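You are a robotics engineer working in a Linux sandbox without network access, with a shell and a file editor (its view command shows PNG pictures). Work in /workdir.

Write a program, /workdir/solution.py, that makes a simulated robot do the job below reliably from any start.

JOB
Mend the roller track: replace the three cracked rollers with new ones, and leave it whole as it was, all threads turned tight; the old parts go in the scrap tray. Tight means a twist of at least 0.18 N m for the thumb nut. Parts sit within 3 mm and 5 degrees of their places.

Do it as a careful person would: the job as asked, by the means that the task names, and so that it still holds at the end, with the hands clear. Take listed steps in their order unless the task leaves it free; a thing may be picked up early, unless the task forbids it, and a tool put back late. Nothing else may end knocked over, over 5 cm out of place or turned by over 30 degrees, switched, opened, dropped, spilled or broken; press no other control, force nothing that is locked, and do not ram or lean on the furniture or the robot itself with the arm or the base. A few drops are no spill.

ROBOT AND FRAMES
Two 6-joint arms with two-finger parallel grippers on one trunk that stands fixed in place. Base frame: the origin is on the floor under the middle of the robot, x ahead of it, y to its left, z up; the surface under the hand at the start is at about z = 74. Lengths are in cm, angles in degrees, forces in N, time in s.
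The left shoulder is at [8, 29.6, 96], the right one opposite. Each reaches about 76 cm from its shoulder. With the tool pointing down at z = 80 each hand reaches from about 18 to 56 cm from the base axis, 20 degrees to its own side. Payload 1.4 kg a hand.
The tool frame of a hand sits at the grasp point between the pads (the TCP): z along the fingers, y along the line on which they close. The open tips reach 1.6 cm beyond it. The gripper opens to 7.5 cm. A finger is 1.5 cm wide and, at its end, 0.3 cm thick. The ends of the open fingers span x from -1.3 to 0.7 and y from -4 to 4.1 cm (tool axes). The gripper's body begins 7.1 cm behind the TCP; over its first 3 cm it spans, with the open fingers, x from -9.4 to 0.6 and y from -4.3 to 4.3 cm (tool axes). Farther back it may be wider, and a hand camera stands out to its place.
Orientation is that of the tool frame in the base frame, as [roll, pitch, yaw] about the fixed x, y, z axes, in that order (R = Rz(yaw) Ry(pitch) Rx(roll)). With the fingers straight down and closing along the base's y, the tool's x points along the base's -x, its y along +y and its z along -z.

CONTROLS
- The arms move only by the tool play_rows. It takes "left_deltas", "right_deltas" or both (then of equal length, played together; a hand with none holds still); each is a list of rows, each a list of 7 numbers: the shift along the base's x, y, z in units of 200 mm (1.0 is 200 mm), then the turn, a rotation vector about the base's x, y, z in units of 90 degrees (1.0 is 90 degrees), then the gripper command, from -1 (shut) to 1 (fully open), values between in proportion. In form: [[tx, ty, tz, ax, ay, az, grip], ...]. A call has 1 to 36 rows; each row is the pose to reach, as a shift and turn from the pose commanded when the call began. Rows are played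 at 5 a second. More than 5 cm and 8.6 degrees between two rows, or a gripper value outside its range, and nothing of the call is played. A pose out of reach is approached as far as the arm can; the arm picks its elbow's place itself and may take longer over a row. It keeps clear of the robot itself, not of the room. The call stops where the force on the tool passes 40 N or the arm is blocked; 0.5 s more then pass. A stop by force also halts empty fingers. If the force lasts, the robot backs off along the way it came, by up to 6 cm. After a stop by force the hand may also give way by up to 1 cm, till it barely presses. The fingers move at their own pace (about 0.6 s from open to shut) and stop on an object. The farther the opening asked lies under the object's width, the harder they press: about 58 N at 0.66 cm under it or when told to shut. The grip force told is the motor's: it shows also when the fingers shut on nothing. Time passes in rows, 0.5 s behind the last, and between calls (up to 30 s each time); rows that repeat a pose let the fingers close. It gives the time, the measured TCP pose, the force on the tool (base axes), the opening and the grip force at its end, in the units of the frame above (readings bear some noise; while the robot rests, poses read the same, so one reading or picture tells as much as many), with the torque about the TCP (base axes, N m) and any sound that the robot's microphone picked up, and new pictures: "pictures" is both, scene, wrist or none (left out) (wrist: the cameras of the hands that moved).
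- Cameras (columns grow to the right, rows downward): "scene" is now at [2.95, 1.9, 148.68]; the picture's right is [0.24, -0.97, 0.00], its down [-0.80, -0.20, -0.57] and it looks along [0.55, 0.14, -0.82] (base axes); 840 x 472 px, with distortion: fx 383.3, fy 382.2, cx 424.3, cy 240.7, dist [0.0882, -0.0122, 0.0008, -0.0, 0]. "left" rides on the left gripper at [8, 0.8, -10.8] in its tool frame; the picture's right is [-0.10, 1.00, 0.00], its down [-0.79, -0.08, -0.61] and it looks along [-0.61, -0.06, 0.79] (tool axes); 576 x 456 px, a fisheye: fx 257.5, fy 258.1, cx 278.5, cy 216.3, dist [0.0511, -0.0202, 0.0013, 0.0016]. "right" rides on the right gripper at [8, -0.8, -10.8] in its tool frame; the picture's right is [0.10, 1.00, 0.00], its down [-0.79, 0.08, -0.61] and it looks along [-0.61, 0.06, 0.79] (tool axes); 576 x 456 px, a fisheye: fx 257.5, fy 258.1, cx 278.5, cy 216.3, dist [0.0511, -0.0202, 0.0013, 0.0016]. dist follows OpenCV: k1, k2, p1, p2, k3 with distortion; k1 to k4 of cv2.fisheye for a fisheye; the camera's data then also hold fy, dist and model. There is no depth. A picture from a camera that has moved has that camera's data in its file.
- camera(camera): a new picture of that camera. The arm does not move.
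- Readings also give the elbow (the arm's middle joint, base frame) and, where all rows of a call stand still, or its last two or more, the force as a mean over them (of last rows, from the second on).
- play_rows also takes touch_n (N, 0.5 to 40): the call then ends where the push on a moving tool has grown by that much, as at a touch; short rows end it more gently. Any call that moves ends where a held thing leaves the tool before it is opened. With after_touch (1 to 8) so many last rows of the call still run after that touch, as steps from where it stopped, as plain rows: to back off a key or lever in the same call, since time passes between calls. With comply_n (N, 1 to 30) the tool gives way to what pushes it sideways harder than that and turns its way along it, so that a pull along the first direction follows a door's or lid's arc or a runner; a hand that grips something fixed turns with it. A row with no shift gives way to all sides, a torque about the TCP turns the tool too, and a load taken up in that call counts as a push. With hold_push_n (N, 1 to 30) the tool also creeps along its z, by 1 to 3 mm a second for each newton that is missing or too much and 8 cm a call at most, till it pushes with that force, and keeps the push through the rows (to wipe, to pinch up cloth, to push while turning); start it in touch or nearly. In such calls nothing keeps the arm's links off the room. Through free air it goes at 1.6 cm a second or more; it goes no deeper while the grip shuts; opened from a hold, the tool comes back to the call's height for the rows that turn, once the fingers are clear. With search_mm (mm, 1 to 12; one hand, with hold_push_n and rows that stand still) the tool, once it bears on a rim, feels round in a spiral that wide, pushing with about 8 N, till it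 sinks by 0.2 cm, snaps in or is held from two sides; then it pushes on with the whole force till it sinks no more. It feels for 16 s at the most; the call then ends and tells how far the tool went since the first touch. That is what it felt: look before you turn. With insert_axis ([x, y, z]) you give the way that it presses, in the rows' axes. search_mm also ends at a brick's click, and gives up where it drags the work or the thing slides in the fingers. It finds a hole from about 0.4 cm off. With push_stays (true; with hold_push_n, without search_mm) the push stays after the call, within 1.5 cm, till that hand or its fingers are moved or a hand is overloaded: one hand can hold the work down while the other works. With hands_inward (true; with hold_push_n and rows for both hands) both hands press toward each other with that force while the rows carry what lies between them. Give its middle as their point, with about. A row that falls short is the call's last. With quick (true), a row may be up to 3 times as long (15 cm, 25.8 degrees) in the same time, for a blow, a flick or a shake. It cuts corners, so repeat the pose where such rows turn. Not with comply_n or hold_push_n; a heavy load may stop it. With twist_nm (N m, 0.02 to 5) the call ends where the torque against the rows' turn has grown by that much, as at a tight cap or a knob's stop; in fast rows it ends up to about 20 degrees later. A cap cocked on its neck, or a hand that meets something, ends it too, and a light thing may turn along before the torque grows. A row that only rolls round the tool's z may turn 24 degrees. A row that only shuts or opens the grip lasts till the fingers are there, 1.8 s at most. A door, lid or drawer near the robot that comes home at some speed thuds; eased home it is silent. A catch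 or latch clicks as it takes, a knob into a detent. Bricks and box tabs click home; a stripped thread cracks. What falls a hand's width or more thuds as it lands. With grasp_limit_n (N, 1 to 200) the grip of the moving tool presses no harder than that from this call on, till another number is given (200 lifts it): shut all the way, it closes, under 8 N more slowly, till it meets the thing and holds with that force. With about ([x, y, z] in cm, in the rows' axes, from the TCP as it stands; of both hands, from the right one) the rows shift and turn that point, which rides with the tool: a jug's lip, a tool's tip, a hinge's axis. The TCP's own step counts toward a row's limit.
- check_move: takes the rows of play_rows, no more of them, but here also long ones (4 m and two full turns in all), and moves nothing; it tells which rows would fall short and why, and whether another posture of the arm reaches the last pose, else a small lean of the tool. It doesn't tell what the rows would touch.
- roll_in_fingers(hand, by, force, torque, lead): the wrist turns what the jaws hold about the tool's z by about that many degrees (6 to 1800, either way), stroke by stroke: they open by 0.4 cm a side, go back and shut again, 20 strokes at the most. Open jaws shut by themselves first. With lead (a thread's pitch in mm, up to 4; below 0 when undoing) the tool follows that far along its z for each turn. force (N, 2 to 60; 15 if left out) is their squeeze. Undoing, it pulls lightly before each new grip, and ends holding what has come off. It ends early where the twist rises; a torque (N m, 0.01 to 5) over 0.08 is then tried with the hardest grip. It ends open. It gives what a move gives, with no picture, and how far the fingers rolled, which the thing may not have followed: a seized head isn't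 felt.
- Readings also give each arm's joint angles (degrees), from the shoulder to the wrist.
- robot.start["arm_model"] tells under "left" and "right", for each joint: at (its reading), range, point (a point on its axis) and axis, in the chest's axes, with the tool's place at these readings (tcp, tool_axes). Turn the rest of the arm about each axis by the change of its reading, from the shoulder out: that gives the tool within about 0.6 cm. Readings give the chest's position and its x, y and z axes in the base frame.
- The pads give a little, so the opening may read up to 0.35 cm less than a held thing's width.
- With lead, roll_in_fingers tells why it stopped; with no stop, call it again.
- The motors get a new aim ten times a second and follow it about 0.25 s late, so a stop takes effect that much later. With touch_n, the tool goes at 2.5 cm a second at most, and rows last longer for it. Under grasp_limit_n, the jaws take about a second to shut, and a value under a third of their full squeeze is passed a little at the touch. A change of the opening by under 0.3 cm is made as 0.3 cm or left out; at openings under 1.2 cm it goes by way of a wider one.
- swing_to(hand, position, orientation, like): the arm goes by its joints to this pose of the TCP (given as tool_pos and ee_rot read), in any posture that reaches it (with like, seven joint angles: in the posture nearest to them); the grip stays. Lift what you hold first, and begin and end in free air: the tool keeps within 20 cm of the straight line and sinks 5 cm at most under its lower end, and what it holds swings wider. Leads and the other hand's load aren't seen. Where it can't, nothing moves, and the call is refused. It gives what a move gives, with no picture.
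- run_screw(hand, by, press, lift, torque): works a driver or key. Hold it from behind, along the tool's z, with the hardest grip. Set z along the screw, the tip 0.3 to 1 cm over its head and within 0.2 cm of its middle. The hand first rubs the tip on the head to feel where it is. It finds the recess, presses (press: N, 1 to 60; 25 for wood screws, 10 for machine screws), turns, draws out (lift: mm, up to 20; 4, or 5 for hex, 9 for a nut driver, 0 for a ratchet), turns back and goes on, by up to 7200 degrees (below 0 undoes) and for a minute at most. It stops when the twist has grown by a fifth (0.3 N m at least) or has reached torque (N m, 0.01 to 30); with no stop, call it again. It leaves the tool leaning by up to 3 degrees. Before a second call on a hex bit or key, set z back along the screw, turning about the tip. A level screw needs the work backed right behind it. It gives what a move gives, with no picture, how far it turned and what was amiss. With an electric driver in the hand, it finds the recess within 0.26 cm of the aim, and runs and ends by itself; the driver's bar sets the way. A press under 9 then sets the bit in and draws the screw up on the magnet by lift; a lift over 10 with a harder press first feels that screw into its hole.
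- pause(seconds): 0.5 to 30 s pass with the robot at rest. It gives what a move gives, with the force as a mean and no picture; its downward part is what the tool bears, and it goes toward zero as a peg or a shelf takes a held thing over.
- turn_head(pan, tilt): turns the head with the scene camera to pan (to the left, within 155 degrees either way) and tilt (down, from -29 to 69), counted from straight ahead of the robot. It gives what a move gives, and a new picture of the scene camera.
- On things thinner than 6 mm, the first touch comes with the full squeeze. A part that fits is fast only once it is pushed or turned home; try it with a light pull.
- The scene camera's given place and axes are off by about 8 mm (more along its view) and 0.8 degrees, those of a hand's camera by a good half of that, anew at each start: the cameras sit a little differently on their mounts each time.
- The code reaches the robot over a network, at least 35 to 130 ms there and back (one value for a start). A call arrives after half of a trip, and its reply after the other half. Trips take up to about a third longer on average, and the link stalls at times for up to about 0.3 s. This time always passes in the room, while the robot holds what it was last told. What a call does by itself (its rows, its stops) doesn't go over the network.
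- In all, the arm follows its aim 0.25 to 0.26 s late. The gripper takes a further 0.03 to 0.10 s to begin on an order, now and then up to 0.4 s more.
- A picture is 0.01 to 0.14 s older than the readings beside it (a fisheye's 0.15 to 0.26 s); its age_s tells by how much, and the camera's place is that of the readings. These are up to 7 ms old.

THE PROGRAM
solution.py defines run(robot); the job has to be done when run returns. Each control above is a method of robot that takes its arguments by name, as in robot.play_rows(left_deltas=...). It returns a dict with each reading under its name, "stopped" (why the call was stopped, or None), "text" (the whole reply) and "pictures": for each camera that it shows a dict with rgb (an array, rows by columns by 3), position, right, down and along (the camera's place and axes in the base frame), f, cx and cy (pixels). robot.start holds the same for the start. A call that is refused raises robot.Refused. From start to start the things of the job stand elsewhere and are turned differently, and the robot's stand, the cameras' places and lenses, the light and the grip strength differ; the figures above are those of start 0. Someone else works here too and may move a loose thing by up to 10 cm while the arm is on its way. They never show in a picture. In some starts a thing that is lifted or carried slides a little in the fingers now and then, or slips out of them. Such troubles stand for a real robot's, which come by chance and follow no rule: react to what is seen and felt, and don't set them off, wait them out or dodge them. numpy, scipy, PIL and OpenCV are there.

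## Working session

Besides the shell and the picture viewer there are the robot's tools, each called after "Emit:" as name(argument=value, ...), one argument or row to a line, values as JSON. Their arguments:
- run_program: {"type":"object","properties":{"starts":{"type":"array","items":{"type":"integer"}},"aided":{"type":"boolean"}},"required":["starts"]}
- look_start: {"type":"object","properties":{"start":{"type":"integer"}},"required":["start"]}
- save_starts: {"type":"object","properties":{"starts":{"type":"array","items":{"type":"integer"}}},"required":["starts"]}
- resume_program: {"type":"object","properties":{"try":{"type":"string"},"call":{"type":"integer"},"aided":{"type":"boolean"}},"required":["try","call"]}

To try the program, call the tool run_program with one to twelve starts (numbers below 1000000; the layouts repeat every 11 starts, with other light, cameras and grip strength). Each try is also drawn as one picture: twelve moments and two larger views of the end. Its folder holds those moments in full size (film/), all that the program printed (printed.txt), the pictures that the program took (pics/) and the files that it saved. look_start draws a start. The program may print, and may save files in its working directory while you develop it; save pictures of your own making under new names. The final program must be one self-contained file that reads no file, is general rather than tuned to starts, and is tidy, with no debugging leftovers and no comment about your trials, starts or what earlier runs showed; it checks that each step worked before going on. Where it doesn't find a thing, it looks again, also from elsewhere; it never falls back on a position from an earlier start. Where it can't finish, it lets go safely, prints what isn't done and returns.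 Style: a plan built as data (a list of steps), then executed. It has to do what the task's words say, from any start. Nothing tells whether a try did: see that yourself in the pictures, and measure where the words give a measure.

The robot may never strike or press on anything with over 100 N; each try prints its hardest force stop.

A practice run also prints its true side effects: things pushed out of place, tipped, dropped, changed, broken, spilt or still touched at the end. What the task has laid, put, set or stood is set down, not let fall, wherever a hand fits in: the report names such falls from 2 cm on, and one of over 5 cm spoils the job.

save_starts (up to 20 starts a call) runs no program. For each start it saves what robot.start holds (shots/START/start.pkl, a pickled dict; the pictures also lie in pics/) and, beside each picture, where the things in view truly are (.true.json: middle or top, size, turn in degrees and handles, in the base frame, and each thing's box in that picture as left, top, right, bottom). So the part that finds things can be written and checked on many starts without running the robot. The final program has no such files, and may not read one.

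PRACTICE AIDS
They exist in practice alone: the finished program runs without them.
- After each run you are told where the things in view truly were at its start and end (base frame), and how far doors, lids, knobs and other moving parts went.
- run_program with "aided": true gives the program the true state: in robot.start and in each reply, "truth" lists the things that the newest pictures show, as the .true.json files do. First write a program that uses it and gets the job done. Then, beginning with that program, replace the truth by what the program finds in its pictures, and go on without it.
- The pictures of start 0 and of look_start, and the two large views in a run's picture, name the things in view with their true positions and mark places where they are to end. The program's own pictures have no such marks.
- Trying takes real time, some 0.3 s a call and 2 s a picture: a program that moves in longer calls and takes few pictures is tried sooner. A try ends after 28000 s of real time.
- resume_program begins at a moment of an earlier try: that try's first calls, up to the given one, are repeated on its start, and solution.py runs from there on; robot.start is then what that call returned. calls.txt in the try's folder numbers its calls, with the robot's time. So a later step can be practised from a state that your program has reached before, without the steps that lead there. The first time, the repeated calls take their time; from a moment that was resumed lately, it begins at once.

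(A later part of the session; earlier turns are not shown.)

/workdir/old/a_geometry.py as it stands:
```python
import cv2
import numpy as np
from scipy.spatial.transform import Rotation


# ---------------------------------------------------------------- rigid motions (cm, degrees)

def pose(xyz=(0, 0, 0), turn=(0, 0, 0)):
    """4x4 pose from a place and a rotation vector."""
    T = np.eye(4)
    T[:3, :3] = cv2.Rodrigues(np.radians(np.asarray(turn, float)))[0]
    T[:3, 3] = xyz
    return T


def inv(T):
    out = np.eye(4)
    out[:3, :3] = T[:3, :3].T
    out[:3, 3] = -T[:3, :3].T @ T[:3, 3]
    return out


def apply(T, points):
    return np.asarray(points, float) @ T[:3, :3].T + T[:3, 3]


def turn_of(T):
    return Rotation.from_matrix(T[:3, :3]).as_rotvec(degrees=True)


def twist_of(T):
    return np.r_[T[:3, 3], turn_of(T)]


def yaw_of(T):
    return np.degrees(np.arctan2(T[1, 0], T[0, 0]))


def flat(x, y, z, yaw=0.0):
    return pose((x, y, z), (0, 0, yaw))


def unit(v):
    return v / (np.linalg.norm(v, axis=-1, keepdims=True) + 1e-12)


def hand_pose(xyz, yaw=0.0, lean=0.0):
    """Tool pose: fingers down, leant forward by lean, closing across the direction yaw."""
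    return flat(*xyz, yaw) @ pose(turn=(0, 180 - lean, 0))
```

Emit:
resume_program(
  try="014_start5",
  call=205,
)

```text
start 5: the program ran to its end; ended at 665 s after 145 calls; force stops 0; side effects: none; picture: runs/015_start5/film.png
truly, at the start (base frame, cm): track frame middle [54.6, 13.3, 77.6], turned -86.0 degrees; blue roller middle [53.8, 48.0, 76.4], turned -100.0 degrees; blue roller middle [54.0, 21.1, 78.0], turned -86.0 degrees; blue roller middle [52.9, 42.9, 76.4], turned -100.0 degrees; blue roller middle [54.8, 10.7, 78.0], turned -86.0 degrees; blue roller middle [55.2, 5.5, 78.0], turned -86.0 degrees; blue roller middle [52.1, 37.8, 76.4], turned -100.0 degrees; guide bar middle [45.9, 12.7, 79.4], turned -86.0 degrees; guide bar middle [63.3, 13.9, 79.4], turned -86.0 degrees; thumb nut middle [45.9, 12.7, 80.9], turned -86.0 degrees; thumb nut middle [63.3, 13.9, 80.9], turned -86.0 degrees; cracked roller middle [53.6, 26.3, 78.0], turned -86.0 degrees; cracked roller middle [54.4, 15.9, 78.0], turned -86.0 degrees; cracked roller middle [55.5, 0.4, 78.0], turned -86.0 degrees; scrap top [52.8, -13.3, 74.4], turned -90.0 degrees; scrap tray middle [52.8, -13.3, 76.0], turned -90.0 degrees
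truly, at the end (base frame, cm): track frame middle [54.6, 13.3, 77.6], turned -86.0 degrees; blue roller middle [52.7, 26.4, 77.8], turned -80.0 degrees; blue roller middle [54.0, 21.0, 78.0], turned -86.0 degrees; blue roller middle [54.5, 16.0, 78.0], turned -86.0 degrees; blue roller middle [54.8, 10.6, 78.0], turned -86.0 degrees; blue roller middle [55.2, 5.5, 78.0], turned -86.0 degrees; blue roller middle [55.7, 0.4, 78.0], turned -86.0 degrees; guide bar middle [32.9, 11.7, 74.8], turned -86.0 degrees; guide bar middle [63.3, 13.9, 79.4], turned -86.0 degrees; thumb nut middle [39.2, 12.2, 74.7], turned -112.0 degrees; thumb nut middle [63.3, 13.9, 80.9], turned -86.0 degrees; cracked roller middle [53.0, -17.9, 76.0], turned -87.0 degrees; cracked roller middle [52.6, -14.5, 76.0], turned -87.0 degrees; cracked roller middle [52.2, -10.6, 76.0], turned -89.0 degrees; scrap top [52.7, -13.3, 74.4], turned -90.0 degrees; glasses case middle [37.8, -42.0, 75.8], turned -3.0 degrees
TEP 15 ('seat_roller', -13.0)
[321 620s] before tip [  7.12 -12.96   4.21] turn [ 8.35 -0.  ] F [ 0.  -0.6 -1.2] M [0.   0.05 0.04] inhand [ 0.01 -0.01 -0.12] [ 0.1  -0.28 -0.02] W [54.75 13.17 74.33]
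[323 623s] pushed tip [  7.74 -13.27   3.67] turn [ 9.71 -0.78] F [-2.4  1.1 -0.6] M [0.   0.05 0.  ] inhand [ 0.01 -0.01 -0.12] [ 0.1  -0.27 -0.01] W [54.79 13.29 74.29]
[329 632s] before tip [  7.16 -12.82   4.43] turn [8.29 0.15] F [ 0.8  0.3 -1. ] M [ 0.02  0.08 -0.01] inhand [ 0.01 -0.01 -0.12] [ 0.1  -0.23 -0.02] W [54.73 13.11 74.31]
[331 635s] pushed tip [  8.26 -13.     4.15] turn [ 8.9  -0.27] F [-1.   0.6 -1.5] M [-0.01  0.07 -0.04] inhand [ 0.01 -0.01 -0.12] [ 0.1  -0.23 -0.03] W [54.77 13.19 74.26]
[333 638s] down tip [  8.96 -13.07   3.99] turn [ 8.31 -0.27] F [-1.1  0.  -1.2] M [ 0.02 -0.07 -0.02] inhand [ 0.01 -0.01 -0.12] [ 0.1  -0.24 -0.04] W [54.8  13.26 74.29]
[335 641s] down tip [  9.07 -13.07   4.  ] turn [ 4.23 -0.4 ] F [0.3 0.  0.1] M [-0.01 -0.07  0.05] inhand [ 0.   -0.01 -0.11] [ 0.1  -0.25 -0.04] W [54.75 13.22 74.28]
[337 645s] down tip [  9.21 -12.92   4.22] turn [-0.82  0.32] F [ 0.3  0.4 -1. ] M [-0.01  0.03  0.01] inhand [ 0.   -0.01 -0.11] [ 0.1  -0.25 -0.04] W [54.63 13.07 74.28]
[339 648s] STEP 16 ('seat_bar',)
[350 665s]   !! stopped in row 5 (left hand): the held thing left the tool; the commanded pose is now the measured one ['stopped in row 5 (left hand): the held thing left the tool; the commanded pose is now the measured one']
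Traceback (most recent call last):
  File "solution.py", line 987, in run
    f(*plan[k][1:]) if f else globals()[plan[k][0]](job,*plan[k][1:])
    ~^^^^^^^^^^^^^^
  File "solution.py", line 904, in seat_bar
    self.travel(self.hand_for(self.track @ raised(BAR_SEAT, 4)))
    ~~~~~~~~~~~^^^^^^^^^^^^^^^^^^^^^^^^^^^^^^^^^^^^^^^^^^^^^^^^^
  File "solution.py", line 713, in travel
    self.arm.settle(*ends, goal)
    ~~~~~~~~~~~~~~~^^^^^^^^^^^^^
  File "solution.py", line 480, in settle
    self.press(*goals, pace=pace)
    ~~~~~~~~~~^^^^^^^^^^^^^^^^^^^
  File "solution.py", line 476, in press
    self.play(self.line(*goals, pace=pace) + self.shiver(goals[-1], size))
    ~~~~~~~~~^^^^^^^^^^^^^^^^^^^^^^^^^^^^^^^^^^^^^^^^^^^^^^^^^^^^^^^^^^^^^
  File "solution.py", line 454, in play
    raise Trouble(f"the arm stopped ({self.reply['stopped'] or 'out of reach'})")
<run_path>.Trouble: the arm stopped (stopped in row 5 (left hand): the held thing left the tool; the commanded pose is now the measured one)
```

```bash
cd /workdir && ls && wc -l src/*.py && cat src/a_geometry.py src/b_vision.py
```

```text
base.py
build.py
dev.py
harness.py
kin.py
mont.py
old
pics
runs
shots
solution.py
src
start0
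t1.py
tmp
x1.py
xlib.py
   70 src/a_geometry.py
  302 src/b_vision.py
  160 src/c_arm.py
   82 src/d_parts.py
  316 src/e_job.py
  930 total
import cv2
import numpy as np
from scipy.optimize import least_squares
from scipy.spatial.transform import Rotation


# ---------------------------------------------------------------- rigid motions (cm, degrees)

def pose(xyz=(0, 0, 0), turn=(0, 0, 0)):
    """4x4 pose from a place and a rotation vector."""
    T = np.eye(4)
    T[:3, :3] = cv2.Rodrigues(np.radians(np.asarray(turn, float)))[0]
    T[:3, 3] = xyz
    return T


def inv(T):
    out = np.eye(4)
    out[:3, :3] = T[:3, :3].T
    out[:3, 3] = -T[:3, :3].T @ T[:3, 3]
    return out


def apply(T, points):
    return np.asarray(points, float) @ T[:3, :3].T + T[:3, 3]


def turn_of(T):
    return Rotation.from_matrix(T[:3, :3]).as_rotvec(degrees=True)


def twist_of(T):
    return np.r_[T[:3, 3], turn_of(T)]


def yaw_of(T):
    return np.degrees(np.arctan2(T[1, 0], T[0, 0]))


def flat(x, y, z, yaw=0.0):
    return pose((x, y, z), (0, 0, yaw))


def levelled(T, z=None):
    return flat(T[0, 3], T[1, 3], T[2, 3] if z is None else z, yaw_of(T))


def step_between(A, B):
    """Shift and turn, along the axes in which both are given, that take pose A to pose B."""
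    return np.r_[B[:3, 3] - A[:3, 3], turn_of(B @ inv(A))]


def stepped(T, step):
    out = pose(turn=step[3:]) @ T
    out[:3, 3] = T[:3, 3] + step[:3]
    return out


def raised(T, by):
    return pose((0, 0, by)) @ T


def unit(v):
    return v / (np.linalg.norm(v, axis=-1, keepdims=True) + 1e-12)


def hand_pose(xyz, yaw=0.0, lean=0.0):
    """Tool pose: fingers down, leant forward by lean, closing across the direction yaw."""
    return flat(*xyz, yaw) @ pose(turn=(0, 180 - lean, 0))


# ---------------------------------------------------------------- pictures

class View:
    """One picture with its lens, its colour measures and the pixels that may be used."""

    def __init__(self, picture):
        self.lens = picture
        self.place = np.eye(4)
        self.place[:3, :3] = Rotation.from_matrix(
            np.c_[picture["right"], picture["down"], picture["along"]]).as_matrix()
        self.place[:3, 3] = picture["position"]
        self.fisheye = picture.get("model") == "fisheye"
        rgb = picture["rgb"].astype(np.float32)
        lit = cv2.blur(rgb.sum(2), (9, 9)) > 24
        self.rgb = cv2.GaussianBlur(rgb * np.float32(70 / rgb[lit].mean()), (0, 0), 0.7)
        r, g, b = cv2.split(self.rgb)
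        self.sharp = {"yellow": (r + g) / 2 - b, "blue": b - (r + g) / 2, "red": r - g,
                      "pale": r + b - g, "dark": -(r + g + b) / 3}
        r, g, b = cv2.split(cv2.GaussianBlur(self.rgb, (0, 0), 1.0))
        total = r + g + b + 30
        self.tint = {"yellow": np.clip(((np.minimum(r, 1.1 * g) - b) / total - 0.08) / 0.12, 0, 1),
                     "blue": np.clip(((b - np.maximum(r, 0.9 * g)) / total - 0.07) / 0.1, 0, 1),
                     "red": np.clip(((r - np.maximum(1.5 * g, b)) / total - 0.02) / 0.1, 0, 1)}
        self.free = np.ones(rgb.shape[:2], np.uint8)
        if self.fisheye:
            v, u = np.indices(self.free.shape)
            self.free[np.hypot(u - picture["cx"], v - picture["cy"]) > 1.08 * picture["f"]] = 0

    def project(self, points):
        X, k = apply(inv(self.place), points), self.lens["dist"]
        x, y, z = X[..., 0], X[..., 1], X[..., 2]
        if self.fisheye:
            r = np.hypot(x, y) + 1e-9
            t = np.arctan2(r, z)
            t2 = t * t
            s = t * (1 + t2 * (k[0] + t2 * (k[1] + t2 * (k[2] + t2 * k[3])))) / r
            x, y = s * x, s * y
        else:
            x, y = x / np.maximum(z, 1e-3), y / np.maximum(z, 1e-3)
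            r2 = np.minimum(x * x + y * y, 3.5)
            s = 1 + r2 * (k[0] + r2 * (k[1] + r2 * k[4]))
            x, y = (s * x + 2 * k[2] * x * y + k[3] * (r2 + 2 * x * x),
                    s * y + 2 * k[3] * x * y + k[2] * (r2 + 2 * y * y))
        return np.stack([self.lens["f"] * x + self.lens["cx"],
                         self.lens.get("fy", self.lens["f"]) * y + self.lens["cy"]], -1)

    @staticmethod
    def sample(image, uv, mode=cv2.INTER_LINEAR):
        uv = np.asarray(uv, np.float32)
        if uv.size == 0:
            return np.zeros(uv.shape[:-1] + image.shape[2:], image.dtype)
        out = cv2.remap(image, uv.reshape(len(uv), -1, 2), None, mode)
        return out.reshape(uv.shape[:-1] + image.shape[2:])

    def usable(self, uv):
        return self.sample(self.free, uv, cv2.INTER_NEAREST) > 0

    def cover(self, pixels):
        """Rules out a polygon of the picture, with a small margin."""
        polygon = [np.round(pixels).astype(np.int32)]
        cv2.fillPoly(self.free, polygon, 0)
        cv2.polylines(self.free, polygon, True, 0, 4)

    def find_edges(self, uv, normal, colours, reach):
        """Distance along each outward normal to where that colour ends, and how clear it is."""
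        steps = np.arange(-reach - 1.5, reach + 1.6, 0.5)
        tangent = normal[:, ::-1] * [1, -1]
        grid = (uv[:, None, None] + steps[None, :, None, None] * normal[:, None, None]
                + np.array([-1.5, 0, 1.5])[None, None, :, None] * tangent[:, None, None])
        level = np.zeros(grid.shape[:2])
        for colour in set(colours):
            pick = colours == colour
            by_tint = reach > 3 and colour in self.tint
            image = 40 * self.tint[colour] if by_tint else self.sharp[colour]
            level[pick] = self.sample(image, grid[pick]).mean(2)
        free = self.usable(grid[:, :, 1])
        fall = np.where(free[:, :-4] & free[:, 4:], level[:, :-4] - level[:, 4:], 0)
        at = steps[2:-2]
        k = np.argmax(fall[:, 1:-1] * np.exp(-0.35 * (at[1:-1] / reach) ** 2), 1) + 1
        rows = np.arange(len(k))
        a, b, c = fall[rows, k - 1], fall[rows, k], fall[rows, k + 1]
        peak = (b >= 0.97 * np.maximum(a, c)) & (np.minimum(a, c) > 0)
        shift = np.clip(0.5 * (a - c) / np.minimum(a - 2 * b + c, -1e-6), -1, 1)
        return at[k] + 0.5 * shift, np.clip((b - 3) / 10, 0, 1) * peak


# ---------------------------------------------------------------- shapes

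class Box:
    solid = True

    def __init__(self, centre, size, colour=None, weight=1.0):
        self.centre, self.half = np.array(centre, float), np.array(size, float) / 2
        self.colour, self.weight = colour, weight

    def outline(self, eye, gap):
        """Points on the outline seen from eye, the outline's direction and the way inward."""
        eye, out = eye - self.centre, []
        for a, b, c in ((0, 1, 2), (1, 2, 0), (2, 0, 1)):
            for sb, sc in ((1, 1), (1, -1), (-1, 1), (-1, -1)):
                if (sb * eye[b] > self.half[b]) == (sc * eye[c] > self.half[c]):
                    continue
                n = max(2, int(2 * self.half[a] / (gap if self.half[a] > 2 else gap / 2)))
                row = np.zeros((n, 3, 3))
                row[:, 0, a] = np.linspace(-1, 1, n + 2)[1:-1] * self.half[a]
                row[:, 0, b], row[:, 0, c] = sb * self.half[b], sc * self.half[c]
                row[:, 0] += self.centre
                row[:, 1, a] = 1
                row[:, 2, b], row[:, 2, c] = -sb, -sc
                out.append(row)
        return np.concatenate(out) if out else np.zeros((0, 3, 3))

    def hides(self, eye, points):
        d = points - eye
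        d = np.where(np.abs(d) < 1e-9, 1e-9, d)
        a, b = (self.centre - self.half - eye) / d, (self.centre + self.half - eye) / d
        enter, leave = np.minimum(a, b).max(1), np.maximum(a, b).min(1)
        return (enter < leave) & (enter < 0.995) & (leave > 0)


class Cylinder:
    """It may end in caps of another colour. One that is not solid is a mark on another shape."""

    def __init__(self, centre, axis, radius, length, colour=None, weight=1.0, caps=0.0, solid=True):
        self.centre, self.radius, self.half = np.array(centre, float), radius, length / 2
        self.axes = np.roll(np.eye(3), -axis, 0)
        self.colour, self.weight, self.caps, self.solid = colour, weight, caps, solid

    def outline(self, eye, gap):
        e = self.axes @ (eye - self.centre)
        away, facing, out = np.hypot(e[1], e[2]), np.arctan2(e[2], e[1]), []
        spread = np.arccos(min(1.0, self.radius / away)) if self.half > 0 else 0.0

        def add(along, angle, straight):
            along, angle = np.broadcast_arrays(along, angle)
            c, s, zero = np.cos(angle), np.sin(angle), np.zeros(len(angle))
            point = np.c_[along, self.radius * c, self.radius * s]
            way = np.c_[zero + 1, zero, zero] if straight else np.c_[zero, -s, c]
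            inward = np.c_[zero, -c, -s]
            if not straight and self.half > 0:
                inward = np.c_[-np.sign(along), zero, zero]
            out.append(np.stack([point, way, inward], 1))

        if spread > 0:
            n = max(2, int(2 * self.half / gap))
            for side in (-1, 1):
                add(np.linspace(-1, 1, n + 2)[1:-1] * self.half, facing + side * spread, True)
        n = max(12, int(4 * np.pi * self.radius / gap))
        angle = (np.arange(n) + 0.5) / n * 2 * np.pi - np.pi
        for end in ((-1, 1) if self.half > 0 else (np.sign(e[0]),)):
            beyond = end * e[0] > self.half and not self.caps
            keep = np.abs(angle) > spread if beyond else np.abs(angle) < spread
            add(end * self.half, facing + angle[keep], False)
        rows = np.concatenate(out) @ self.axes
        rows[:, 0] += self.centre
        return rows

    def hides(self, eye, points):
        e, d = self.axes @ (eye - self.centre), (points - eye) @ self.axes.T
        a = d[:, 1] ** 2 + d[:, 2] ** 2 + 1e-12
        b = d[:, 1] * e[1] + d[:, 2] * e[2]
        root = b * b - a * (e[1] ** 2 + e[2] ** 2 - self.radius ** 2)
        s = np.sqrt(np.maximum(root, 0))
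        along = np.where(np.abs(d[:, 0]) < 1e-9, 1e-9, d[:, 0])
        u, v = (-self.half - self.caps - e[0]) / along, (self.half + self.caps - e[0]) / along
        enter = np.maximum((-b - s) / a, np.minimum(u, v))
        leave = np.minimum((-b + s) / a, np.maximum(u, v))
        return (root > 0) & (enter < leave) & (enter < 0.995) & (leave > 0)


class Line:
    """A fixed edge from a to b, with its colour on the side that inward points to."""

    solid = False

    def __init__(self, a, b, inward, colour, weight=1.0):
        self.a, self.b, self.inward = np.array(a, float), np.array(b, float), np.array(inward, float)
        self.colour, self.weight = colour, weight

    def outline(self, eye, gap):
        n = max(2, int(np.linalg.norm(self.b - self.a) / gap))
        points = self.a + ((np.arange(n) + 0.5) / n)[:, None] * (self.b - self.a)
        return np.stack(np.broadcast_arrays(points, unit(self.b - self.a), self.inward), 1)


# ---------------------------------------------------------------- fitting shapes to a picture

class Fit:
    """Pose of a set of shapes, found from their edges in one picture.

    guess and spread (cm and degrees along the shapes' axes) say what is known beforehand;
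    others are (shapes, pose) pairs that may stand in front.
    """

    def __init__(self, view, shapes, guess, spread, others=(), reaches=(12, 8, 5, 3, 2.5, 2),
                 gap=0.5, begin=None):
        self.view, self.shapes, self.others, self.gap = view, shapes, others, gap
        self.T = guess if begin is None else begin
        known = np.diag(np.asarray(spread, float) ** -2)
        self.info, self.share, self.count = np.zeros((6, 6)), 0.0, 0
        for reach in reaches:
            points, uv, normal, colours, weight = self.edges()
            if len(points) < 6:
                break
            offset, clear = view.find_edges(uv, normal, colours, reach)
            target = uv + offset[:, None] * normal
            for scale in (0.6, 0.35, 0.25):
                miss, slope = self.misses(points, normal, target)
                w = weight * clear / (1 + (miss / max(scale * reach, 0.6)) ** 2) ** 2
                self.info = slope.T @ (slope * w[:, None]) / (1.0 + reach / 4) ** 2
                pull = slope.T @ (w * miss) / (1.0 + reach / 4) ** 2
                step = np.linalg.solve(self.info + known, pull - known @ twist_of(inv(guess) @ self.T))
                self.T = self.T @ pose(step[:3], step[3:])
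            good = (np.abs(miss) < 1.2) & (clear > 0.15)
            self.count, self.share = int(good.sum()), float(weight @ good / weight.sum())
            self.last = uv, normal, miss, clear, colours, points
        self.covariance = np.linalg.inv(self.info + known)

    def edges(self):
        eye = (inv(self.T) @ self.view.place)[:3, 3]
        drawn = [(s, s.outline(eye, self.gap)) for s in self.shapes if s.colour]
        rows = np.concatenate([r for _, r in drawn])
        owner = np.concatenate([np.full(len(r), k) for k, (_, r) in enumerate(drawn)])
        points, way, inward = rows[:, 0], rows[:, 1], rows[:, 2]
        across = unit(np.cross(way, points - eye))
        across *= -np.sign(np.sum(across * inward, 1))[:, None]
        uv = self.view.project(apply(self.T, points))
        keep = self.view.usable(uv)
        margin = across * np.linalg.norm(points - eye, axis=1)[:, None] * 0.008
        for shapes, T in ((self.shapes, self.T), *self.others):
            to = inv(T) @ self.T
            probes = apply(to, np.vstack([points + margin, points - margin]))
            for shape in (s for s in shapes if s.solid):
                own = np.array([shapes is self.shapes and (s is shape or not s.solid) for s, _ in drawn])[owner]
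                keep &= own | ~shape.hides(apply(to, eye), probes).reshape(2, -1).any(0)
        points, uv, way, across, owner = (a[keep] for a in (points, uv, way, across, owner))
        tangent = self.view.project(apply(self.T, points + 0.05 * way)) - uv
        normal = unit(tangent)[:, ::-1] * [1, -1]
        crowded = np.clip(np.linalg.norm(tangent, axis=1) * self.gap / 0.05 / 4, 0.1, 1.5)
        outward = self.view.project(apply(self.T, points + 0.05 * across)) - uv
        normal *= np.sign(np.sum(normal * outward, 1))[:, None]
        return (points, uv, normal, np.array([s.colour for s, _ in drawn])[owner],
                np.array([s.weight for s, _ in drawn])[owner] * crowded)

    def misses(self, points, normal, target):
        uv = self.view.project(apply(self.T, points))
        moved = [self.view.project(apply(self.T @ pose(d[:3], d[3:]), points)) for d in 1e-3 * np.eye(6)]
        return (np.sum((target - uv) * normal, 1),
                np.stack([np.sum((m - uv) * normal, 1) for m in moved], 1) / 1e-3)



# ---------------------------------------------------------------- searching the whole table

class TopView:
    """The colours of a picture, laid out on a level plane over the table."""

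    CELL, CORNER, SIZE = 0.3, np.array([20.0, -34.0]), (200, 350)

    def __init__(self, view, height):
        self.height = height
        grid = np.moveaxis(np.indices(self.SIZE), 0, -1) * self.CELL + self.CORNER
        self.points = np.dstack([grid, np.full(self.SIZE, height)])
        uv = view.project(self.points)
        ahead = unit(apply(inv(view.place), self.points))[..., 2] > 0.45
        self.seen = view.usable(uv) & ahead
        self.maps = {name: view.sample(tint, uv) for name, tint in view.tint.items()}
        r, g, b = cv2.split(view.sample(cv2.GaussianBlur(view.rgb, (0, 0), 1.0), uv))
        light, green = r + g + b + 1, (2 * g - r - b) / (r + g + b + 30)
        plain = 1 - np.clip(sum(self.maps.values()), 0, 1)
        sure = self.seen & (plain > 0.9)
        sure &= green >= np.percentile(green[sure], 60) if sure.any() else False
        table_green, table_light = (np.median(a[sure]) if sure.any() else 1 for a in (green, light))
        table = np.clip(3 * green / table_green - 1.2, 0, 1) * plain
        self.maps["dark"] = np.clip(3.2 - 4 * light / table_light, 0, 1) * plain * (1 - table)
        self.maps["pale"] = np.clip(4 * light / table_light - 3, 0, 1) * plain * (1 - table)
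        self.maps["table"] = table
        self.maps = {name: (m * self.seen).astype(np.float32) for name, m in self.maps.items()}

    def score(self, pattern, yaw):
        """How well the patches (colour, x, y, length, width, weight) match, at each cell."""
        half = int(max(np.hypot(abs(p[1]) + p[3] / 2, abs(p[2]) + p[4] / 2) for p in pattern) / self.CELL)
        offsets = (np.moveaxis(np.indices((2 * half + 1,) * 2), 0, -1) - half) * self.CELL
        local = offsets @ flat(0, 0, 0, yaw)[:2, :2]
        kernels = {}
        for colour, x, y, length, width, weight in pattern:
            inside = (np.abs(local - (x, y)) <= (length / 2, width / 2)).all(2)
            kernels[colour] = kernels.get(colour, 0) + inside * weight / inside.sum()
        return sum(cv2.filter2D(self.maps[colour], -1, kernel, borderType=cv2.BORDER_CONSTANT)
                   for colour, kernel in kernels.items())

    def search(self, pattern, yaws, least=0.45, most=10):
        """Level poses at which the pattern scores at least that much, the best first."""
        scores = np.array([self.score(pattern, yaw) for yaw in yaws])
        best, found = scores.max(0), []
        while best.max() > least and len(found) < most:
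            i, j = np.unravel_index(best.argmax(), best.shape)
            x, y = self.CORNER + self.CELL * np.array([i, j])
            found.append(flat(x, y, self.height, yaws[scores[:, i, j].argmax()]))
            best[(np.abs(apply(inv(found[-1]), self.points)[..., :2]) < pattern[0][3:5]).all(2)] = 0
        return found
```

```bash
cd /workdir && cat src/c_arm.py src/d_parts.py
```

```text
# ---------------------------------------------------------------- the arm

class Trouble(Exception):
    """A step did not turn out as it should."""


class Arm:
    """A soft arm with its hand camera. Poses are those of the true fingers, not the read ones."""

    JOINTS = [0, 1, 3, 4, 5, 6]
    # A finger's outline (y from its pad): the outer edge, the tip, then the back edge.
    FINGER = np.array([(0.8, 2.6, -6.1), (0.72, 2.0, -4.16), (0.73, 1.56, -3.13), (0.71, 0.756, -1.17),
                       (0.7, 0.339, 1.2), (0.69, 0.26, 1.565), (0.68, 0.027, 1.57), (-0.36, 0.013, 1.61),
                       (-1.69, 0.014, 0.17), (-4.05, 0.17, -2.49), (-7.2, 0.3, -6.1)])
    # A shiver that dies away lets the joints come to rest in the middle of their friction.
    SHIVER = (2, -1.8, 1.5, -1.2, 0.9, -0.6, 0.3, 0, 0)
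    SHIVER_JOINTS = np.array([0.2, 0.5, -0.45, 0.25, -0.22, 0.24])

    def __init__(self, robot, side):
        self.robot, self.side, self.reply = robot, side, robot.start
        self.skew = np.eye(4)
        self.aim = self.tool
        self.opening = 7.5
        self.mount = inv(self.tool) @ View(robot.start["pictures"][side]).place
        model, chest = robot.start["arm_model"][side], np.array(robot.start["chest position"])
        self.zero, self.limits, self.pivots, self.axes = (
            np.array(model[key])[self.JOINTS] for key in ("at", "range", "point", "axis"))
        self.pivots, self.axes = self.pivots + chest, unit(self.axes)
        self.home = pose(model["tcp"] + chest,
                         Rotation.from_matrix(np.transpose(model["tool_axes"])).as_rotvec(degrees=True))

    def reading(self, name):
        return np.array(self.reply[f"{self.side}_{name}"])

    @property
    def tool(self):
        turn = Rotation.from_euler("xyz", self.reading("ee_rot"), degrees=True).as_rotvec(degrees=True)
        return pose(self.reading("tool_pos"), turn) @ self.skew

    @property
    def width(self):
        return float(self.reading("gripper_width"))

    def chain(self, angles):
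        """The tool's pose at these joint angles, and its step for a degree of each joint."""
        T, pivots, axes = np.eye(4), [], []
        for pivot, axis, angle in zip(self.pivots, self.axes, angles - self.zero):
            pivots.append(apply(T, pivot))
            axes.append(T[:3, :3] @ axis)
            T = T @ pose(pivot) @ pose(turn=axis * angle) @ pose(-pivot)
        T = T @ self.home @ self.skew
        return T, np.hstack([np.radians(np.cross(axes, T[:3, 3] - pivots)), axes]).T

    def reaches(self, goal, bend=25):
        """Whether the pose is reached with the elbow bent so far and no joint at its end."""
        angles, weight = np.array([0, 45, 70, 50, 90, 0.0]), np.array([1, 1, 1, 0.35, 0.35, 0.35])
        for _ in range(50):
            T, slope = self.chain(angles)
            miss, slope = weight * step_between(T, goal), weight[:, None] * slope
            if np.linalg.norm(miss) < 0.02:
                return angles[2] > bend
            change = np.linalg.solve(slope.T @ slope + 2e-4 * np.eye(6), slope.T @ miss)
            angles = np.clip(angles + change / max(1, np.abs(change).max() / 15),
                             self.limits[:, 0] + 4, self.limits[:, 1] - 4)
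        return False

    def play(self, path, openings=None, may_stop=False, **options):
        """Plays one row for each pose of the path; tells whether it got to the end."""
        openings = [self.opening] * len(path) if openings is None else openings
        for k in range(0, len(path), 36):
            begin, part = self.aim @ inv(self.skew), path[k:k + 36]
            rows = [[*map(float, step_between(begin, T @ inv(self.skew)) / np.repeat([20, 90], 3)),
                     float(np.clip(opening / 3.75 - 1, -1, 1))] for T, opening in zip(part, openings[k:])]
            self.reply = self.robot.play_rows(**{f"{self.side}_deltas": rows}, **options)
            self.aim, self.opening = part[-1], openings[k + len(part) - 1]
            if self.reply["stopped"] or "out of reach" in self.reply["text"]:
                self.aim = self.tool
                if may_stop:
                    return False
                raise Trouble(f"the arm stopped ({self.reply['stopped'] or 'out of reach'})")
        return True

    def line(self, *goals, pace=1.0):
        """Rows from the present aim through the goals; each leg starts and ends gently."""
        path = [self.aim]
        for goal in goals:
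            begin, step = path[-1], step_between(path[-1], goal)
            count = int(max(np.linalg.norm(step[:3]) / 2.4, np.linalg.norm(step[3:]) / 5.5) / pace) + 1
            for t in np.arange(1, count + 1) / count:
                path.append(stepped(begin, step * (t + t * t * (3 - 2 * t)) / 2))
        return path[1:]

    def shiver(self, about, size=1.0):
        step = self.chain(self.reading("joint angles")[self.JOINTS])[1] @ self.SHIVER_JOINTS
        return [stepped(about, size * a * step) for a in self.SHIVER]

    def move(self, *goals, pace=1.0):
        self.play(self.line(*goals, pace=pace))

    def press(self, *goals, pace=0.3, size=1.0):
        """Aims beyond what is touched; the joints' softness makes a light, steady force of it."""
        self.play(self.line(*goals, pace=pace) + self.shiver(goals[-1], size))

    def settle(self, *goals, pace=1.0):
        """Comes to rest in free air, and learns how far the tool hangs from its aim."""
        self.press(*goals, pace=pace)
        lag = step_between(self.aim, self.tool)
        if np.linalg.norm(lag[:3]) > 1.0 and np.linalg.norm(self.reading("force")) > 5:
            raise Trouble("the hand meets something")
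        self.aim = stepped(self.aim, lag * (1.0 if np.linalg.norm(lag[:3]) > 0.3 else 0.6))

    def set_jaws(self, opening, force=200):
        self.play([self.aim] * 2, [opening] * 2, grasp_limit_n=force)

    def finger_outlines(self):
        return [(self.FINGER + (0, self.width / 2, 0)) * (1, sign, 1) for sign in (-1, 1)]

    def look(self):
        """A new picture of the hand's camera, with the hand itself ruled out."""
        view = View(self.robot.camera(camera=self.side)["pictures"][self.side])
        view.place = self.tool @ self.mount
        fingers = [view.project(apply(self.tool, outline)) for outline in self.finger_outlines()]
        for finger in fingers:
            view.cover(finger)
        (u0, v0), (u1, v1) = fingers[0][0], fingers[1][0]
        view.cover([(u0, v0 - 3), (u1, v1 - 3), (u1 + 70, 460), (u0 - 70, 460)])
        return view

    def find_mount(self):
        """Finds where the camera truly sits from the dark fingers in its picture."""
        view = View(self.robot.camera(camera=self.side)["pictures"][self.side])
        view.place = self.mount
        edges = [Line(p[k], p[k + 1], (0, -sign, 0) if k < 5 else (0, 0, -1) if k == 5 else (0, sign, 0), "dark")
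                 for p, sign in zip(self.finger_outlines(), (-1, 1)) for k in range(1, 9)]
        rows = np.concatenate([edge.outline(None, 0.25) for edge in edges])
        shifts = np.stack(np.meshgrid(*[np.arange(-1.5, 1.51, 0.1)] * 3), -1).reshape(-1, 1, 3)
        inner, outer = (view.sample(view.sharp["dark"], view.project(rows[:, 0] + shifts + side * rows[:, 2]))
                        for side in (0.12, -0.12))
        begin = pose(shifts[np.clip(inner - outer, -10, 12).mean(1).argmax(), 0])
        fit = Fit(view, edges, np.eye(4), (1, 1, 1, 0.3, 0.3, 0.3), reaches=(4, 3, 2, 2), gap=0.25, begin=begin)
        if fit.share > 0.7:
            self.mount = inv(fit.T) @ self.mount
        return fit.share > 0.7

    def find_skew(self, sightings):
        """Learns how the fingers lie against their readings from (tool, seen) poses of one level thing."""
        sightings = [(tool @ inv(self.skew), inv(seen) @ tool, seen) for tool, seen in sightings]
        first = levelled(sightings[0][2])

        def misses(p):
            skew, thing = pose(p[:3], p[3:6]), first @ pose(p[6:9], p[9:])
            return np.concatenate([p[:6] / np.repeat([0.3, 4], 3), p[9:11] / 0.3] + [
                step_between(read @ skew, thing @ tool) / np.repeat([0.12, 0.3], 3) for read, tool, _ in sightings])

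        p = least_squares(misses, np.zeros(12), loss="soft_l1").x
        skew = pose(p[:3], p[3:6])
        self.aim, self.skew = self.aim @ inv(self.skew) @ skew, skew
        return first @ pose(p[6:9], p[9:])


# ---------------------------------------------------------------- the things of the job
# The track's frame: origin on the table under its middle, x along the rollers, away from the robot.

TABLE = 74.0
SLOTS = (13.0, 7.8, 2.6, -2.6, -7.8, -13.0)
RAIL, RAIL_TOP, RAIL_LENGTH = 8.7, 4.6, 32.4
AXLE_HEIGHT, AXLE_REACH = 4.0, 8.9
BAR_SEAT = pose((-RAIL, 0, 5.4))
NUT_SEAT = pose((-RAIL, 0, 6.95))
PITCH = 0.125


def roller_shapes(colour, at=(0, 0, 0), weight=1.0):
    return [Cylinder(at, 0, 1.6, 14.4, colour, weight, caps=0.3)]


def bar_shapes(x=0.0, z=0.0):
    holes = [Cylinder((x, y, z + 0.8), 2, 0.36, 0, "dark", 0.7, solid=False) for y in (-10.4, 10.4)]
    return [Box((x, 0, z), (2, RAIL_LENGTH, 1.6), "yellow")] + holes


def nut_shapes(x=0.0, z=0.0, colour="dark"):
    return [Cylinder((x, 0, z + 0.35), 2, 1.37, 0.8, colour), Cylinder((x, 0, z - 0.4), 2, 0.8, 0.7)]


def track_shapes(rollers, bar_on):
    shapes = [Box((x, 0, RAIL_TOP / 2), (2, RAIL_LENGTH, RAIL_TOP)) for x in (-RAIL, RAIL)]
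    shapes += bar_shapes(RAIL, 5.4) + nut_shapes(RAIL, 6.95, None)
    for slot, colour in rollers.items():
        if colour:
            shapes += roller_shapes(colour, (0, slot, AXLE_HEIGHT), 0.6 if colour == "blue" else 0.3)
    if bar_on:
        return shapes + bar_shapes(-RAIL, 5.4) + nut_shapes(-RAIL, 7.3, None)
    ends = [-RAIL_LENGTH / 2] + [y + d for y in sorted(SLOTS) for d in (-0.67, 0.67)] + [RAIL_LENGTH / 2]
    for a, b in zip(ends[::2], ends[1::2]):
        front, back = -RAIL - 1, -RAIL + 1
        shapes += [Line((front, a, RAIL_TOP), (front, b, RAIL_TOP), (1, 0, 0), "pale"),
                   Line((front, a, RAIL_TOP), (back, a, RAIL_TOP), (0, 1, 0), "pale", 0.7),
                   Line((front, b, RAIL_TOP), (back, b, RAIL_TOP), (0, -1, 0), "pale", 0.7)]
    return shapes + [Cylinder((-RAIL, 0, 6), 2, 0.4, 2.7)]


def strip_pattern(colour, length, width, margin=1.5):
    return [(colour, 0, 0, length, width, 1.0 + length * width / ((length + 2 * margin) * (width + 2 * margin))),
            (colour, 0, 0, length + 2 * margin, width + 2 * margin, -1.0)]


class Part:
    """A loose thing: its looks, how it is gripped, and where it is, in the room or in the hand."""

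    def __init__(self, name, shapes, pattern, height, grip=None, width=0.0):
        self.name, self.shapes, self.pattern, self.height = name, shapes, pattern, height
        self.grip, self.width = grip, width
        self.T = self.in_hand = None


def new_roller(colour):
    name = "new roller" if colour == "blue" else "cracked roller"
    near_end = [Cylinder((-8.85, 0, 0), 0, 0.4, 0, "pale", 0.5, solid=False),
                Cylinder((-7.35, 0, 0), 0, 1.575, 0.3, "dark", solid=False)]
    return Part(name, roller_shapes(colour) + near_end, strip_pattern(colour, 14.4, 3.2, 1.2), 1.6,
                hand_pose((-4, 0, 1.0 if colour == "blue" else 0.7), 0, 38), 3.2)


def new_bar():
    hole = [Cylinder((0, 0, 0.8), 2, 0.47, 0, "dark", 2.0, solid=False)]
    return Part("guide bar", bar_shapes() + hole, strip_pattern("yellow", 2.4, RAIL_LENGTH), 0.8,
                hand_pose((0, 0, 1.35), -90), 2.0)


def new_nut():
    return Part("thumb nut", nut_shapes(), strip_pattern("dark", 2.5, 2.5), 0.75, hand_pose((0, 0, 1.35)), 2.85)


def new_tray():
    return Part("scrap tray", [Box((0, 0, 0), (22.3, 13.8, 4), "red")], strip_pattern("red", 22.5, 14), 2.0)


TRACK_PATTERN = [("blue", 0, 0, 13, 29, 0.8), ("yellow", RAIL, 0, 2.4, RAIL_LENGTH, 0.7),
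                 ("yellow", RAIL, 0, 5, RAIL_LENGTH + 6, -0.3)]
```

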